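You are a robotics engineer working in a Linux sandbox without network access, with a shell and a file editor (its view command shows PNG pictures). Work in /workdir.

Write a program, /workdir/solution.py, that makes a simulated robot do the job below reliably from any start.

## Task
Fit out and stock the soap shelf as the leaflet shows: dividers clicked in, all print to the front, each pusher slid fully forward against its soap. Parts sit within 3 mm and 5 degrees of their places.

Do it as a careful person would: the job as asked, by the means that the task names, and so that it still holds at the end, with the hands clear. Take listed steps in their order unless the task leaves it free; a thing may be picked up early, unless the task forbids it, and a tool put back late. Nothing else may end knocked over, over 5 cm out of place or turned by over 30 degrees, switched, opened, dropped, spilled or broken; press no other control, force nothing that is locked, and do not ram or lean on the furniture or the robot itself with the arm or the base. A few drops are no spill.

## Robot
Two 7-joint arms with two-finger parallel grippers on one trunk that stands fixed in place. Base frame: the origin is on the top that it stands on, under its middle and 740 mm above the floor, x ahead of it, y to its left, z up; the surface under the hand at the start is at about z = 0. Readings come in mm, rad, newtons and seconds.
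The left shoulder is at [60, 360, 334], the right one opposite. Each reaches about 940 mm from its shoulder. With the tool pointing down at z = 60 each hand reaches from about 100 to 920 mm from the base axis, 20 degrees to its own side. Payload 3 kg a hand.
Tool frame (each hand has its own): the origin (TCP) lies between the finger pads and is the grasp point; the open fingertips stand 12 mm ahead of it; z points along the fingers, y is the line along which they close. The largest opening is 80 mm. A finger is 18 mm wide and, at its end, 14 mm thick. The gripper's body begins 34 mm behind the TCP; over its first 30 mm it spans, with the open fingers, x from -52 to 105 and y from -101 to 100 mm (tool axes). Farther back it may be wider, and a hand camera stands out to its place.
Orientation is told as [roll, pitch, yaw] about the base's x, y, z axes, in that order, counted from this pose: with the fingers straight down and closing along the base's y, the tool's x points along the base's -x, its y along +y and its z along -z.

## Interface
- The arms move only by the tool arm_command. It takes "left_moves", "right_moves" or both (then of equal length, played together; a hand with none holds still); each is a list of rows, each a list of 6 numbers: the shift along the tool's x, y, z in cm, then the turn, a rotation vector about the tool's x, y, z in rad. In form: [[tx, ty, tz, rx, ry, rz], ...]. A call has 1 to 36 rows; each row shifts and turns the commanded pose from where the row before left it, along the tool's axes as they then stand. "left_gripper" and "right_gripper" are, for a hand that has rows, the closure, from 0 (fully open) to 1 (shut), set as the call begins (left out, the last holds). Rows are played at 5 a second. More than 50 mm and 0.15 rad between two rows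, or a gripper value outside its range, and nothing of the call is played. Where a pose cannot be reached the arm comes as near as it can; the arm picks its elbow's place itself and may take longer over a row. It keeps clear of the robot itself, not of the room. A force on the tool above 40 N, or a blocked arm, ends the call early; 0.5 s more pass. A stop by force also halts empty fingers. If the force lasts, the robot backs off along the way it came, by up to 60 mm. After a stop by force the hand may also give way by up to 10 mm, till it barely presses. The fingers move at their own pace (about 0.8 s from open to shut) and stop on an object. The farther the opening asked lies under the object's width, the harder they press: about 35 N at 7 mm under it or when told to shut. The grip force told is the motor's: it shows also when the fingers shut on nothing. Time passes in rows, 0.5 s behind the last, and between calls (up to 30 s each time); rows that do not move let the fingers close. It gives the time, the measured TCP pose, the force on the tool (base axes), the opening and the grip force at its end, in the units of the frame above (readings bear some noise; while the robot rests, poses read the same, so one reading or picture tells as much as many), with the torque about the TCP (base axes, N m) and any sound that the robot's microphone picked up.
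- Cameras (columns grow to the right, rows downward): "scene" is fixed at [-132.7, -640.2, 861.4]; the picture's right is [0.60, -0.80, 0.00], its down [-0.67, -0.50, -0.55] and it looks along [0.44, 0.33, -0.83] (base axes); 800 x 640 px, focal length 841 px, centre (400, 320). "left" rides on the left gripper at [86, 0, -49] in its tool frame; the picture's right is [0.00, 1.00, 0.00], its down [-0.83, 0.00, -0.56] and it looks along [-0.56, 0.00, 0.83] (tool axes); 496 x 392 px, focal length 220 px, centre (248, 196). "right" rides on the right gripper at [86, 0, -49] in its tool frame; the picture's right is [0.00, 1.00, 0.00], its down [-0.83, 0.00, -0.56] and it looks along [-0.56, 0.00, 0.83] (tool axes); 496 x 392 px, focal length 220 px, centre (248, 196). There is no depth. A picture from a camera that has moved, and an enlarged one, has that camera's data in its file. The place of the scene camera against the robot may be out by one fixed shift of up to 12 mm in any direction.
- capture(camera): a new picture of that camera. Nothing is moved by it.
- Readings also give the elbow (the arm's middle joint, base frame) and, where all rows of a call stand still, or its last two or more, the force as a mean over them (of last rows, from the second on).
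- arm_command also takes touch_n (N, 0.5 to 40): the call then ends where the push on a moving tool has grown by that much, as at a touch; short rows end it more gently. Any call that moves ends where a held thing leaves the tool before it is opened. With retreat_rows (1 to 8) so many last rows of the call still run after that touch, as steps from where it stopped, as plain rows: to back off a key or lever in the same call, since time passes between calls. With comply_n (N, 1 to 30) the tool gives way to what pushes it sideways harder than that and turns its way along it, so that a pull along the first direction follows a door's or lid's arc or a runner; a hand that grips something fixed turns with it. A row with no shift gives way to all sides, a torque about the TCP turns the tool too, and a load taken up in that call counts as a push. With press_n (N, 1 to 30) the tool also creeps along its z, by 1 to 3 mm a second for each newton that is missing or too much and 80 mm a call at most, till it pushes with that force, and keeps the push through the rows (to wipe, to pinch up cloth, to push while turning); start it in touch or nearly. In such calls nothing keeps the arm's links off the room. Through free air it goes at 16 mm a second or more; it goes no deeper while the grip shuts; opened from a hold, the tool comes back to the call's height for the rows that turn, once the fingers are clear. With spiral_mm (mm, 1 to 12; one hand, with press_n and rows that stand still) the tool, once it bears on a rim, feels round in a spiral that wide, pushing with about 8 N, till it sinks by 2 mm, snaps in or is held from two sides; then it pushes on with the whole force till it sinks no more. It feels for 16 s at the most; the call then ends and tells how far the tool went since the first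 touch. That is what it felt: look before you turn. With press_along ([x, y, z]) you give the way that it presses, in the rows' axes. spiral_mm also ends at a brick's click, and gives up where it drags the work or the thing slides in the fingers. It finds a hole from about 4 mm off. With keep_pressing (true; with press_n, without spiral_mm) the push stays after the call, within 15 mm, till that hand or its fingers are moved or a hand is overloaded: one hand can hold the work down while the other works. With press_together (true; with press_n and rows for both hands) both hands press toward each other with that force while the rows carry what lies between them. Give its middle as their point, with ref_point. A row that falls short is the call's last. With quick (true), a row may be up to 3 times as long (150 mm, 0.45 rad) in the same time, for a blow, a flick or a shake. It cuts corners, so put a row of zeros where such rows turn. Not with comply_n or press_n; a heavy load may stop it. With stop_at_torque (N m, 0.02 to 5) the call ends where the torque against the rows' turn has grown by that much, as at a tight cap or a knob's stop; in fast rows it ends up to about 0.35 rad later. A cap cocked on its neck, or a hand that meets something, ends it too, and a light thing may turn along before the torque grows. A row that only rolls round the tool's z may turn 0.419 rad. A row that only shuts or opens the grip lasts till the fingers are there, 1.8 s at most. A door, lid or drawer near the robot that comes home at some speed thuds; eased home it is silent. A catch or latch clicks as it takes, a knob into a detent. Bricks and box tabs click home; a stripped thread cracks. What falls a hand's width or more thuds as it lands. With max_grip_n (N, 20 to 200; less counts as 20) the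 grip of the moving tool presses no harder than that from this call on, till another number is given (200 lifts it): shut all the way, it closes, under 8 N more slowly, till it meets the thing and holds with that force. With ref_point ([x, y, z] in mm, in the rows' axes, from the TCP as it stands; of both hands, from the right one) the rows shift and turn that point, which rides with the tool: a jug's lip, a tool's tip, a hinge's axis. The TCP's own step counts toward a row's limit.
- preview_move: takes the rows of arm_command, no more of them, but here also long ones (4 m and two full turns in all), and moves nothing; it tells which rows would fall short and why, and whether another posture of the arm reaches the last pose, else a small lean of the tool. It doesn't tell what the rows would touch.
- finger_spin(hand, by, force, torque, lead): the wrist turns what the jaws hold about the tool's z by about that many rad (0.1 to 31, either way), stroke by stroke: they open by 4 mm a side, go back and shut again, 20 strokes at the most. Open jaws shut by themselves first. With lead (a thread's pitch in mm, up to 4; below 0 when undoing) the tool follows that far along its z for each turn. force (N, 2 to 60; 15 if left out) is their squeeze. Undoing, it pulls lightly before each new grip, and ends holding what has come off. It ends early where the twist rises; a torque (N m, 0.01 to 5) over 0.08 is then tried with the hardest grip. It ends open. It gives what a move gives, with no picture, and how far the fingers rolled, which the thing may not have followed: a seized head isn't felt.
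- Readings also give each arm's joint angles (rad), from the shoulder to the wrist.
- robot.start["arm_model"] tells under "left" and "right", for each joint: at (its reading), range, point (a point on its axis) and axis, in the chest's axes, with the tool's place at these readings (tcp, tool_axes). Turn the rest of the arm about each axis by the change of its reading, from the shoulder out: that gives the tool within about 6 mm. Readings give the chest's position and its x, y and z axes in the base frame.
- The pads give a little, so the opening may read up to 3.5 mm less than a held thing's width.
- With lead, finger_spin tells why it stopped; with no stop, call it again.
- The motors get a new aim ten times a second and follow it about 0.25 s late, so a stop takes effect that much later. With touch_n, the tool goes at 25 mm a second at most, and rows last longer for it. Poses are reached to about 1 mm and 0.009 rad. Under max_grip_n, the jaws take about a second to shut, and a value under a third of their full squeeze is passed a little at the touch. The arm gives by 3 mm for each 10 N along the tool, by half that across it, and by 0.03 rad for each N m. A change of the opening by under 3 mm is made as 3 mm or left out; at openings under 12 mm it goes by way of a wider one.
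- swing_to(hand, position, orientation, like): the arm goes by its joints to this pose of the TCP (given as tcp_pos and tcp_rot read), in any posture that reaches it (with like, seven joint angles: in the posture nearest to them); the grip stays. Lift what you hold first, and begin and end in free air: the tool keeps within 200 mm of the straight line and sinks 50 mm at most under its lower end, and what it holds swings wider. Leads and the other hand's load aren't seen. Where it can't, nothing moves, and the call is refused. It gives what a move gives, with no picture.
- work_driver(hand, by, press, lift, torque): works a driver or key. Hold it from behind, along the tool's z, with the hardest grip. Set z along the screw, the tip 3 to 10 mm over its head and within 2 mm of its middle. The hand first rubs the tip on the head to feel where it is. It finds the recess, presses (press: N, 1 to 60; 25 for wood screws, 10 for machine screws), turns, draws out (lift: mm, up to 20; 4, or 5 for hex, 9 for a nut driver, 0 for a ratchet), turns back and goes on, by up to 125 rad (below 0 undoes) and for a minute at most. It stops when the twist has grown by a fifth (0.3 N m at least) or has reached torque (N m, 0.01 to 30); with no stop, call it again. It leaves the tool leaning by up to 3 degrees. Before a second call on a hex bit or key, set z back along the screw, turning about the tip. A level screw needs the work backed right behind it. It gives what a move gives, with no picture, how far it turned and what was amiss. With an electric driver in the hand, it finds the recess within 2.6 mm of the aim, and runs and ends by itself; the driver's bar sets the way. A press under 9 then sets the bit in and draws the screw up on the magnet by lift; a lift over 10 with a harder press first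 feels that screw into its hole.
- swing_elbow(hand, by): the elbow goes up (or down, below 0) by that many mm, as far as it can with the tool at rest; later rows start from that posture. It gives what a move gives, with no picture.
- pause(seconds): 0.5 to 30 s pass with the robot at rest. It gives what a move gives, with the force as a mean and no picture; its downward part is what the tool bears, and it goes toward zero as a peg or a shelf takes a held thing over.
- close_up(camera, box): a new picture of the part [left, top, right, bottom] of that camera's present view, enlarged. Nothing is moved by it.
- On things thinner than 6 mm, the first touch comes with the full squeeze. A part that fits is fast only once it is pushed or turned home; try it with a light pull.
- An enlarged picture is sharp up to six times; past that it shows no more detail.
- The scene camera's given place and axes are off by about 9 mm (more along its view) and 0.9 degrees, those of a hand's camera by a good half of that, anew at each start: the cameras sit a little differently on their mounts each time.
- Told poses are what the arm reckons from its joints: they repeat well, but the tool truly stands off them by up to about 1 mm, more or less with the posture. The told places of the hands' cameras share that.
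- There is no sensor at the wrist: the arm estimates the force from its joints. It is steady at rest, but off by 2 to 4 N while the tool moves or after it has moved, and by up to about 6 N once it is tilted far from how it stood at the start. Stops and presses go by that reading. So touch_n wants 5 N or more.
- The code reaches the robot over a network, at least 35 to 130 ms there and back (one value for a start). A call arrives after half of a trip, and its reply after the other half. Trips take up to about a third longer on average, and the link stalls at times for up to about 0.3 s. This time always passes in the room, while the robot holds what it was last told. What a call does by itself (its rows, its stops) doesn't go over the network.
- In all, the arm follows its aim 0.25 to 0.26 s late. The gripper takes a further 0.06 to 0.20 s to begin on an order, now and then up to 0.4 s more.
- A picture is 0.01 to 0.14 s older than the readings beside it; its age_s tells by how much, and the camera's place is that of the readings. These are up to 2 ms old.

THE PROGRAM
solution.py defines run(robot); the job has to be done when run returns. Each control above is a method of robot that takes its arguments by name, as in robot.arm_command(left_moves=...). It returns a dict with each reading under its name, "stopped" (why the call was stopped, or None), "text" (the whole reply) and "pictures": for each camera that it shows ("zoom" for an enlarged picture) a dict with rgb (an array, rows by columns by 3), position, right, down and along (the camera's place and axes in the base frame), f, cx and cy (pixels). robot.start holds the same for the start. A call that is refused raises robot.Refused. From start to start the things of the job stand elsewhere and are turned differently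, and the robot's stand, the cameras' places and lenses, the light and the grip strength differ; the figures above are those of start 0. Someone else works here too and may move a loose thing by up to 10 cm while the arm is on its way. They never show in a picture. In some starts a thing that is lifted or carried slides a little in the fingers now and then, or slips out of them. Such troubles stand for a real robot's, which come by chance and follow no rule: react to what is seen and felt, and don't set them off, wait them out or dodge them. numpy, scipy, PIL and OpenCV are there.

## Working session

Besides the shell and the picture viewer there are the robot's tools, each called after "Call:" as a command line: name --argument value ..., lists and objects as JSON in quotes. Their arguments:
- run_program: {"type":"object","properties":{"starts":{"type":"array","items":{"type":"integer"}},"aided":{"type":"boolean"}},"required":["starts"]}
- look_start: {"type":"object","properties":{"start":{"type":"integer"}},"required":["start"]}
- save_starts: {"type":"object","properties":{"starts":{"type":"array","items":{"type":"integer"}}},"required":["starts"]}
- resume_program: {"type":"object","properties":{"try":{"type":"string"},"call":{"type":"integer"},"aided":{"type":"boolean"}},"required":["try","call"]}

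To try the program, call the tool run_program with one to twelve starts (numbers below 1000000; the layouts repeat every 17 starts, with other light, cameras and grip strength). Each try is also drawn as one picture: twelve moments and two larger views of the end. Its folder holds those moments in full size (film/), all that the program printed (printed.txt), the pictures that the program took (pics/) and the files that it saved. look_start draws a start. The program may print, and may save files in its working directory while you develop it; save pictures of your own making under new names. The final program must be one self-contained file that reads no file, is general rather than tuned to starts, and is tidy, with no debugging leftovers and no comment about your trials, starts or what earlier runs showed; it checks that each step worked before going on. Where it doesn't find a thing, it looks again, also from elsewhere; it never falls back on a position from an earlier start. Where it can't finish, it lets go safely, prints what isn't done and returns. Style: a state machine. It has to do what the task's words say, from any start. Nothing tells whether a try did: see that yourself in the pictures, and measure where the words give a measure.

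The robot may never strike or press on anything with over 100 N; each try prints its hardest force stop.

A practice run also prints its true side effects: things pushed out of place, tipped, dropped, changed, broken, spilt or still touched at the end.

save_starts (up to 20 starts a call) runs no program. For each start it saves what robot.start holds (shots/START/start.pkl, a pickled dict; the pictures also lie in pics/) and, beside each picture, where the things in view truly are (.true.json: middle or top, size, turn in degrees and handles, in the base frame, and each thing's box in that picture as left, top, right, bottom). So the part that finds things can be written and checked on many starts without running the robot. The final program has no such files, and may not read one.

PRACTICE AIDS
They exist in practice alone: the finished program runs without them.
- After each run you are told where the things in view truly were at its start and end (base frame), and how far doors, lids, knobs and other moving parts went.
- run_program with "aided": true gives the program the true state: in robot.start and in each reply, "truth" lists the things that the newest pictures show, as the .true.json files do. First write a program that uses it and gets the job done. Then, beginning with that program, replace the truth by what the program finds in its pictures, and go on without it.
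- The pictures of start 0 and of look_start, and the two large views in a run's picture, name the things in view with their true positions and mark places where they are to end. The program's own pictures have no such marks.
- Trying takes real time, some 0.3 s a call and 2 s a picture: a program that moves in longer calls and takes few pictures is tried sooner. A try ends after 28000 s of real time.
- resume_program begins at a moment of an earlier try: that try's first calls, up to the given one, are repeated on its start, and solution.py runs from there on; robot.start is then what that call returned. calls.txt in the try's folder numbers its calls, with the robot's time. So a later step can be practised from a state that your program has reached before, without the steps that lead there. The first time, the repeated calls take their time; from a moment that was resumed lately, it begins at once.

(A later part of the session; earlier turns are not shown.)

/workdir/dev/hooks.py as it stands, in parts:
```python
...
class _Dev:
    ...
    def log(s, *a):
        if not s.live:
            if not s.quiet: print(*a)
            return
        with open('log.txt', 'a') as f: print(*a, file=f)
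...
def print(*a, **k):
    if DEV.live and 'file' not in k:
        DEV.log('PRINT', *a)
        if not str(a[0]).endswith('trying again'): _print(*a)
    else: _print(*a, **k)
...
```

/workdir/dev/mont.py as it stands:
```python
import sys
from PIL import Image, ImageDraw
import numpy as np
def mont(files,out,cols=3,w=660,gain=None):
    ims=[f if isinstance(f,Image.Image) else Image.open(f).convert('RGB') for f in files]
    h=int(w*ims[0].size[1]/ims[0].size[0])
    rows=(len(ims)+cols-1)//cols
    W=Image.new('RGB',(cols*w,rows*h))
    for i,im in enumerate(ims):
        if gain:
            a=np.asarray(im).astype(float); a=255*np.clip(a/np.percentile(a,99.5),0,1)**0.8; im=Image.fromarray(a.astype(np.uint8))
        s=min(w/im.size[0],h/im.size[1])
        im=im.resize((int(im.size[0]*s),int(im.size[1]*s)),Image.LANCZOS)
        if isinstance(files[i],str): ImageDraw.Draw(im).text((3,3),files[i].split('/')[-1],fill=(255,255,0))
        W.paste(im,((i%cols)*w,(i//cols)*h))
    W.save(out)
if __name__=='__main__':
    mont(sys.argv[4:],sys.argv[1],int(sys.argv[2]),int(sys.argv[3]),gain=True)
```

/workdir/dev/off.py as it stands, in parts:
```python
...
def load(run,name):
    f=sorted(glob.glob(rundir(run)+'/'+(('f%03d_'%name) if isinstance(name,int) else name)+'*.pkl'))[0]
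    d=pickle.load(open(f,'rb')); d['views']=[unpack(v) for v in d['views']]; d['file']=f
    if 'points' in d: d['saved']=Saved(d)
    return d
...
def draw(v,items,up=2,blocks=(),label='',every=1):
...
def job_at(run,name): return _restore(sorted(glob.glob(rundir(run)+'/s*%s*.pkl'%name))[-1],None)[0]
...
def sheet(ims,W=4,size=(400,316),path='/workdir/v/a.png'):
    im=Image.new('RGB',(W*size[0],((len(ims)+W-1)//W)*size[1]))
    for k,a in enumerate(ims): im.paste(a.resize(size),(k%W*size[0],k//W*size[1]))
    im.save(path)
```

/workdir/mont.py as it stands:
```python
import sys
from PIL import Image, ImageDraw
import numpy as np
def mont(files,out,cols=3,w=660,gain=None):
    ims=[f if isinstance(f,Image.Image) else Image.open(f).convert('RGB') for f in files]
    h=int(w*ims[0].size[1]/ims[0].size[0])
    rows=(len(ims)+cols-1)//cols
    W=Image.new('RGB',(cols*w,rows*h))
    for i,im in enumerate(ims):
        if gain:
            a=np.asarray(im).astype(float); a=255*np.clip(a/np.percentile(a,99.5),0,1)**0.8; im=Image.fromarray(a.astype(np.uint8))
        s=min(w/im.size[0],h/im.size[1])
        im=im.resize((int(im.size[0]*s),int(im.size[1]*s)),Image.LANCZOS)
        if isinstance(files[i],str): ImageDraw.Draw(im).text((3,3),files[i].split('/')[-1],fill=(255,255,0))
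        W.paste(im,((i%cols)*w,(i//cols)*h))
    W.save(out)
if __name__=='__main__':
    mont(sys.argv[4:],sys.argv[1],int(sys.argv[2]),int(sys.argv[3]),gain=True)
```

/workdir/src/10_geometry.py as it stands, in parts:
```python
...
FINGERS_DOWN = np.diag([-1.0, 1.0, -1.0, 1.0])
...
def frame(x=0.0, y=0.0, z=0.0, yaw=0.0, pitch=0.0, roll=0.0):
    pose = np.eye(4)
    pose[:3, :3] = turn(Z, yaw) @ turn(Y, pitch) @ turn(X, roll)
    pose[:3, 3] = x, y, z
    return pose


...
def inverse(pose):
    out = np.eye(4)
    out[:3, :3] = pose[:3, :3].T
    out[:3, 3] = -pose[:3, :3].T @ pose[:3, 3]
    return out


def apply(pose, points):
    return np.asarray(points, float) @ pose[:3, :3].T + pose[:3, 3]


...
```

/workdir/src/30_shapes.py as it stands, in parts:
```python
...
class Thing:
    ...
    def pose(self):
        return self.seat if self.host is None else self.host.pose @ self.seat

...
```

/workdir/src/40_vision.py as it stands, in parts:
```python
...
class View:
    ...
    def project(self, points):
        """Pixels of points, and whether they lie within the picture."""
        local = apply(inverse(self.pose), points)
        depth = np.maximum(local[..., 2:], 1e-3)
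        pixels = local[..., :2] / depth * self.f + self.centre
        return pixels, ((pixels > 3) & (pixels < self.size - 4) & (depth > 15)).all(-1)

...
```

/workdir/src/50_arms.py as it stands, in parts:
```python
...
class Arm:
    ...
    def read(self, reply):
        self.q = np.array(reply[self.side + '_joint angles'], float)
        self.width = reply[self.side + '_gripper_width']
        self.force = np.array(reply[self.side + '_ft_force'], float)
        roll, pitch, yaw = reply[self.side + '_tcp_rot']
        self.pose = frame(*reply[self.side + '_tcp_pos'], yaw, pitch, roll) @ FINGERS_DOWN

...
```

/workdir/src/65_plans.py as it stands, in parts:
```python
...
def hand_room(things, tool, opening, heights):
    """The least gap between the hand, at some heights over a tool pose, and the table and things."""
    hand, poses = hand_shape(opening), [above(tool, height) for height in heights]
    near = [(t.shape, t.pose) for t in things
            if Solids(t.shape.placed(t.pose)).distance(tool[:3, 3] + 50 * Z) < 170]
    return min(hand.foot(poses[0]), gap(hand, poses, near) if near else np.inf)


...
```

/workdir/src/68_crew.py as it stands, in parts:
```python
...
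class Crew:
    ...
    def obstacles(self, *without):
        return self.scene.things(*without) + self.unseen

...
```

```bash
cd /workdir; sed -n '860,936p' runs/063_start454/log.txt | grep -av "swing\|glide" | cut -c1-200; ls runs/063_start454 | grep -a "f15[3-9]\|v_round"
```

```text
   TRUE sign d [1.  1.2 0.2] tilt 0 believed 0.2 
   fit 148 held sign sup 0.87 n 870 d [-0.57  2.33  2.29] [ 9.7 15.3  0.7]
   fit 149 shelf sup 0.52 n 320 d [-0.52 -0.19  0.12] [ 0.1 -0.1 -2.9]
TROUBLE the shelf is not where it was
PRINT the shelf is not where it was; trying again
== recover  call 874 t=1439 real=1104
   fit 150 shelf sup 0.88 n 1437 d [-0.02 -0.11 -0.57] [0.  0.  0.3]
   fit 151 review rose soap sup 0.88 n 438 d [-0.89  0.22  0.69] [ 0.7  7.3 -1.4]
   paint 0.97
   fit 152 review lemon soap sup 0.85 n 400 d [ 0.67 -0.14  0.84] [  8.8 -13.3   0.4]
   paint 0.94
   fit 153 review ocean soap sup 0.84 n 440 d [0.11 0.15 0.5 ] [8.  2.3 5.1]
   paint 0.91
   fit 154 review rose soap sup 0.88 n 597 d [-1.11 -0.04  1.05] [ 5.1 21.4  6.6]
   paint 0.95
   fit 155 review lemon soap sup 0.91 n 529 d [-0.31 -0.52  1.05] [ 6.8 13.6  1.3]
   paint 0.89
   fit 156 review ocean soap sup 0.86 n 587 d [-0.07  0.46  0.88] [ 0.1 10.9 -7.7]
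   paint 0.85
   fit 157 review front stop sup 0.46 n 168 d [0.01 0.13 0.08] [-0.8  3.  -5.4]
   paint 0.36
   fit 158 review ocean ticket sup 0.97 n 234 d [ 0.35 -0.62  0.25] [16.6 25.5  1.4]
   paint 0.54
   fit 159 review rose ticket sup 0.98 n 245 d [-0.26  1.72 -0.45] [-3.7  8.7 -5.2]
   paint 0.64
   fit 160 review lemon ticket sup 0.93 n 349 d [0.38 0.5  0.57] [ 2.8 65.1  2.3]
   paint 0.84
== hold  call 899 t=1479 real=1131
== carry  call 900 t=1479 real=1132
== insert  call 906 t=1492 real=1139
   fit 161 shelf sup 0.94 n 150 d [-0.86 -0.45  0.18] [ 0.9  1.1 -1.4]
   TRUE sign d [ 2.3 -2.3 -2.6] tilt 1 believed 0.0 OFF
   fit 162 held sign sup 0.88 n 817 d [ 0.53 -0.88  0.32] [2.5 1.7 1.9]
   fit 163 shelf sup 0.87 n 154 d [0.05 0.55 0.26] [-0.1 -0.1 -1.6]
   touched sign (0, 0) [-0.81  0.66 14.22] 15.0
   complied [-1.04  0.67  7.63]
   seated [-0.91  0.55  2.23] stopped in row 7 (left hand): the force 
== release  call 924 t=1520 real=1158
   fit 164 review sign sup 0.97 n 452 d [0.87 0.04 0.38] [-1.7 -4.6  6.6]
   paint 0.96
== next_step  call 928 t=1526 real=1162
== search  call 928 t=1526 real=1162
   hunt [(0.14, 0.74), (0.14, 0.67), (0.21, 0.8), (0.24, 0.84), (0.12, 0.74), (0.09, 0.67), (0.15, 0.7), (0.19, 0.83), (0.12, 0.74), (0.22, 0.8), (0.13, 0.68), (0.17, 0.71), (-0.01, 0.76)]
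   fit 165 hunt sup 0.84 n 375 d [ 1.52 -1.42  0.94] [  1.4 -22.6  -1.5]
   TRUE front stop d [ -18.2 -109.1    2.1] tilt 0 believed 83.3 OFF
  found front stop (array([382. , -59.1,  14.7]), -86.4)
f157_review_front_stop.pkl
v_round0899.pkl
v_round0948.pkl
v_round0965.pkl
v_round1011.pkl
v_round1025.pkl
v_round1042.pkl
```

```bash
cd /workdir/dev; cat t125.py; python3 - <<'E'
from off import *
d=load('063_start454',157); ims=[]
for v in d['views']:
    im=draw(v,[(d['saved'],d['pose'])],up=4,blocks=d['blocks'])
    c=v.project(apply(d['pose'],np.array([[0,0,23.]])))[0][0]*4
    ims.append(im.crop((int(c[0]-200),int(c[1]-158),int(c[0]+200),int(c[1]+158))))
    ims.append(draw(v,[],up=1))
sheet(ims,W=4)
E
```

```text
from off import *
run=sys.argv[1]; ims=[]
for n in map(int,sys.argv[2:]):
    d=load(run,n)
    print(n,d['file'][-30:],d.keys() if not ims else '', step_of(d['pose']).round(3))
    for v in d['views']: ims.append(draw(v,[(d['saved'],d['pose'])],2,d.get('blocks',()),str(n)))
sheet(ims,3,(600,474))
```

View /workdir/v/a.png

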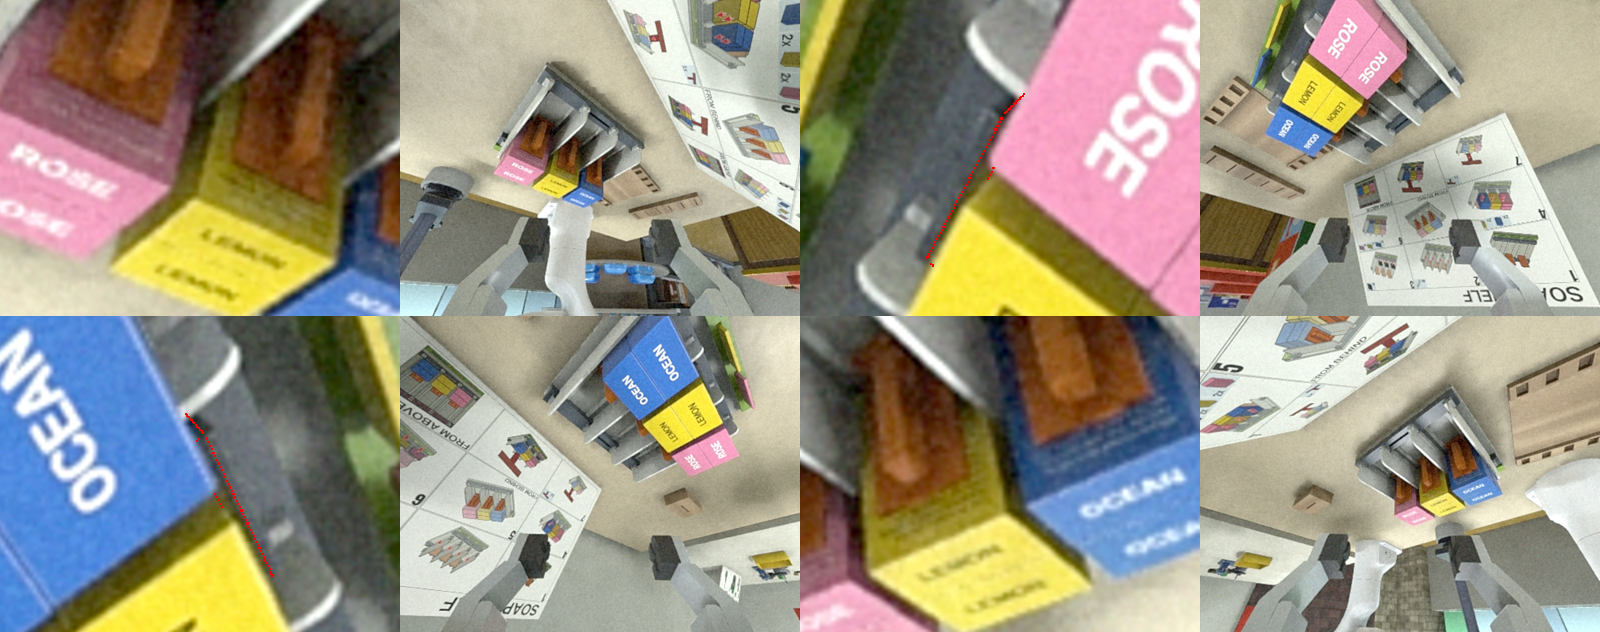

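```bash
cd /workdir; python3 - <<'E'
import glob,os,re,collections
plans=collections.Counter(); slips=collections.Counter(); where=collections.defaultdict(list); slid=collections.Counter(); n=0
for d in sorted(glob.glob('runs/0[4-6]*')):
    if not os.path.exists(d+'/log.txt'): continue
    L=open(d+'/log.txt',errors='ignore').read().split('\n')
    if any('INJECT' in l or 'DROP' in l for l in L): continue
    n+=1; st=''; key=None
    for l in L:
        if l.startswith('=='): 
            st=l.split()[1]
            if st=='grasp' and key: plans[key]+=1
        m=re.match(r"  plan (.*?) \[.*?cost.*?\[\('(\w+)', '(\S+) o([\d.]+)",l)
        if m:
            nm=m.group(1); nm='soap' if 'soap' in nm else 'side ticket' if nm in('rose ticket','ocean ticket') else nm
            key=(nm,float(m.group(4)))
        if l.startswith('TROUBLE') and 'slipped' in l and key: slips[key]+=1; where[key].append(st)
        if 'SLID' in l and key: slid[key]+=1
print(n)
for k in sorted(plans): print(k,plans[k],'slips',slips[k],'slid',slid[k],dict(collections.Counter(where[k])))
E
grep -an -B14 -A3 "TROUBLE the lemon ticket has" runs/063_start455/log.txt | cut -c1-220; grep -a "found lemon t\|drag \|TRUE lemon t" runs/063_start455/log.txt | tail -8| cut -c1-200; ls runs/063_start455 | grep -a hunt | tail -3
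```

```text
142
('divider', 2.6) 4 slips 1 slid 0 {'grasp': 1}
('divider', 5.0) 24 slips 0 slid 0 {}
('divider', 6.0) 1 slips 0 slid 0 {}
('divider', 8.0) 6 slips 1 slid 1 {'grasp': 1}
('divider', 10.0) 31 slips 0 slid 0 {}
('divider', 15.0) 303 slips 8 slid 5 {'carry': 2, 'grasp': 6}
('divider', 21.0) 155 slips 8 slid 9 {'insert': 2, 'carry': 2, 'grasp': 4}
('front stop', 2.6) 2 slips 0 slid 1 {}
('front stop', 5.0) 2 slips 0 slid 1 {}
('front stop', 10.0) 30 slips 0 slid 3 {}
('front stop', 15.0) 180 slips 6 slid 27 {'carry': 3, 'recover': 1, 'grasp': 2}
('front stop', 21.0) 154 slips 3 slid 11 {'grasp': 1, 'carry': 1, 'recover': 1}
('lemon ticket', 2.6) 13 slips 4 slid 3 {'carry': 3, 'show': 1}
('lemon ticket', 5.0) 121 slips 12 slid 6 {'hand_over': 2, 'carry': 8, 'grasp': 1, 'insert': 1}
('side ticket', 2.6) 12 slips 4 slid 6 {'show': 3, 'hand_over': 1}
('side ticket', 5.0) 11 slips 2 slid 1 {'carry': 2}
('side ticket', 9.0) 92 slips 5 slid 20 {'carry': 4, 'hand_over': 1}
('side ticket', 13.0) 138 slips 3 slid 10 {'carry': 2, 'grasp': 1}
('sign', 21.0) 121 slips 0 slid 4 {}
('soap', 17.0) 331 slips 21 slid 17 {'carry': 6, 'grasp': 13, 'hand_over': 1, 'recover': 1}
('soap', 24.0) 425 slips 18 slid 30 {'grasp': 10, 'hand_over': 2, 'carry': 6}
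890-   fit 157 holder sup 0.98 n 164 d [-0.78 -0.99  0.4 ] [ 0.  -0.  -4.5]
891-== grasp  call 926 t=1454 real=1037
892-    glide l [ 325.  -348.4   63. ] err [ 0.6 -0.5  0.1] [-5. -1. -2.] F [-1.  2.  0.] w 67.8  
893-   fit 158 resting lemon ticket sup 1.00 n 164 d [0.63 0.26 1.14] [ -0.4 -10.1   5. ]
894-    glide l [ 325.6 -348.    55.1] err [0.5 0.4 0.4] [4. 1. 1.] F [-2.  2.  2.] w 67.8  
895-    glide l [ 325.6 -348.    45.1] err [ 0.6 -0.7 -0.1] [-5. -1.  2.] F [-2.  2.  3.] w 67.8 {'touch_n': 7} 
896-   closed 51.2 [-1.5  1.8  2.9] [ 0.5   0.75  0.14 -0.    0.   -0.  ]
897-    glide l [ 326.2 -348.6   75. ] err [-1.1  0.4 -0.4] [0. 0. 0.] F [-1.  0. -1.] w 51.2  
898-    glide l [ 326.2 -348.5  166. ] err [ 0.9  0.1 -0.1] [0. 0. 0.] F [-1.  1.  1.] w 51.2  
899-== hold  call 933 t=1467 real=1043
900-   TRUE lemon ticket d [ 0.3 -0.4 -1.5] tilt 0 believed 0.3 
901-   fit 159 held lemon ticket sup 1.00 n 232 d [ 0.14  0.22 -0.1 ] [ 4.1  3.7 -4.8]
902-== carry  call 934 t=1467 real=1043
903-    swing l [ 263. -202.  210.] [-0.06  1.14  1.49  1.99 -1.07  1.15 -1.16] dq 0.05  
904:TROUBLE the lemon ticket has slipped out of the left hand
905-PRINT the lemon ticket has slipped out of the left hand; trying again
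906-== recover  call 938 t=1473 real=1047
907-== next_step  call 939 t=1477 real=1047
   TRUE lemon ticket d [ 0.3 -0.4 -1.5] tilt 0 believed 0.3 
   TRUE lemon ticket d [-0.2 -0.1 -0.7] tilt 38 believed 44.4 
  found lemon ticket (array([242.1,  53.9,  13.6]), 0.1)
   TRUE lemon ticket d [ 1.  -0.  -2.7] tilt 38 believed 34.7 OFF
  found lemon ticket (array([244.3,  53.7,  14.2]), 0.0)
f113_hunt.pkl
f160_hunt.pkl
f173_hunt.pkl
```

```bash
cd /workdir/dev; ls ../runs/063_start455 | grep -a "^s09[6-9]"| tr '\n' ' '; cat > t134.py <<'E'
from off import *
j=job_at('063_start455','dislodge'); sc=j.scene; p=j.part
rel=inverse(sc.shelf.pose)@p.pose
print(p.name, rel.round(2))
things=j.obstacles(p)
res=[]
for pitch in range(-30,31,5):
  for yaw in (0,np.pi):
    for x in range(-112,-88,1):
        for z in (18,22,26,30,34):
            t=sc.shelf.pose@frame(x,rel[1,3],z,pitch=np.radians(pitch))@frame(yaw=yaw)@FINGERS_DOWN@frame(z=-12)
            # contact length: points on the plate's edge inside the pad
            pts=apply(inverse(t)@p.pose,np.c_[np.zeros(34),np.zeros(34),np.arange(34)])
            n=((abs(pts[:,0])<8)&(pts[:,2]<11)&(pts[:,2]>-12)).sum()
            if n>=4:
                r=hand_room(things,t,59,(0,12,25,50,75))
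                if r>0.5: res.append((round(r,1),pitch,round(yaw),x,z,n))
res.sort(reverse=True); print(len(res)); print(res[:25]); print(sorted([r for r in res if r[0]>1.8],key=lambda r:-r[5])[:15])
E
python3 t134.py; sed -n 1,118p ../src/30_shapes.py | sed -n '88,118p'; python3 t125.py 063_start455 173 >/dev/null
```

```text
s0969_choose.pkl s0969_dislodge.pkl s0969_next_step.pkl s0969_recover.pkl s0985_choose.pkl s0985_finish.pkl s0985_give_up.pkl s0985_next_step.pkl s0989_report.pkl lemon ticket [[   0.82   -0.01    0.57 -105.24]
 [  -0.      1.      0.02    3.44]
 [  -0.57   -0.02    0.82   14.2 ]
 [   0.      0.      0.      1.  ]]
0
[]
[]
    def balls(self):
        """Small balls (x, y, z, radius) that stand in for the thing while it is carried."""
        axes = [np.linspace(lo + 3, hi - 3, int((hi - lo) / 45) + 2) if hi - lo > 14 else [0.0]
                for lo, hi in zip(self.low, self.high)]
        grid = np.array(list(itertools.product(*axes)))
        grid = grid[Solids(self.placed(np.eye(4))).distance(grid) < 1]
        return np.c_[grid, np.full(len(grid), 4.0)]


class Group:
    """Things that sit in the same holder, to be recognised like one shape."""

    def __init__(self, things):
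        self.members = [(thing.shape, thing.seat) for thing in things]
        self.points = np.concatenate([apply(seat, s.points) for s, seat in self.members])
        self.ways = np.concatenate([s.ways @ seat[:3, :3].T for s, seat in self.members])

    def placed(self, pose):
        return sum((shape.placed(pose @ seat) for shape, seat in self.members), [])


def shelf_shape():
    blocks = [(-94, -72, -112, 112, 0, RAIL_Z), (72, 94, -112, 112, 0, RAIL_Z),
              (-125, -108, -112, 112, 0, STRIP_Z), (-125, 94, -114, 114, 0, SEAT_Z)]
    blocks += [(-72, 72, y + side - 3, y + side + 3, 0, RUNNER_Z)
               for y in LANE_Y.values() for side in (-20, 20)]
    edges = sum((outline(*b[:4], b[5]) for b in blocks[:3]), [])
    edges += opening(SIGN_X, 0, 4.45, 45.2, RAIL_Z)
    for x, y in itertools.product((-83, 83), DIVIDER_Y):
        edges += opening(x, y, 14.8, 12.7, RAIL_Z)
    for y in LANE_Y.values():
```

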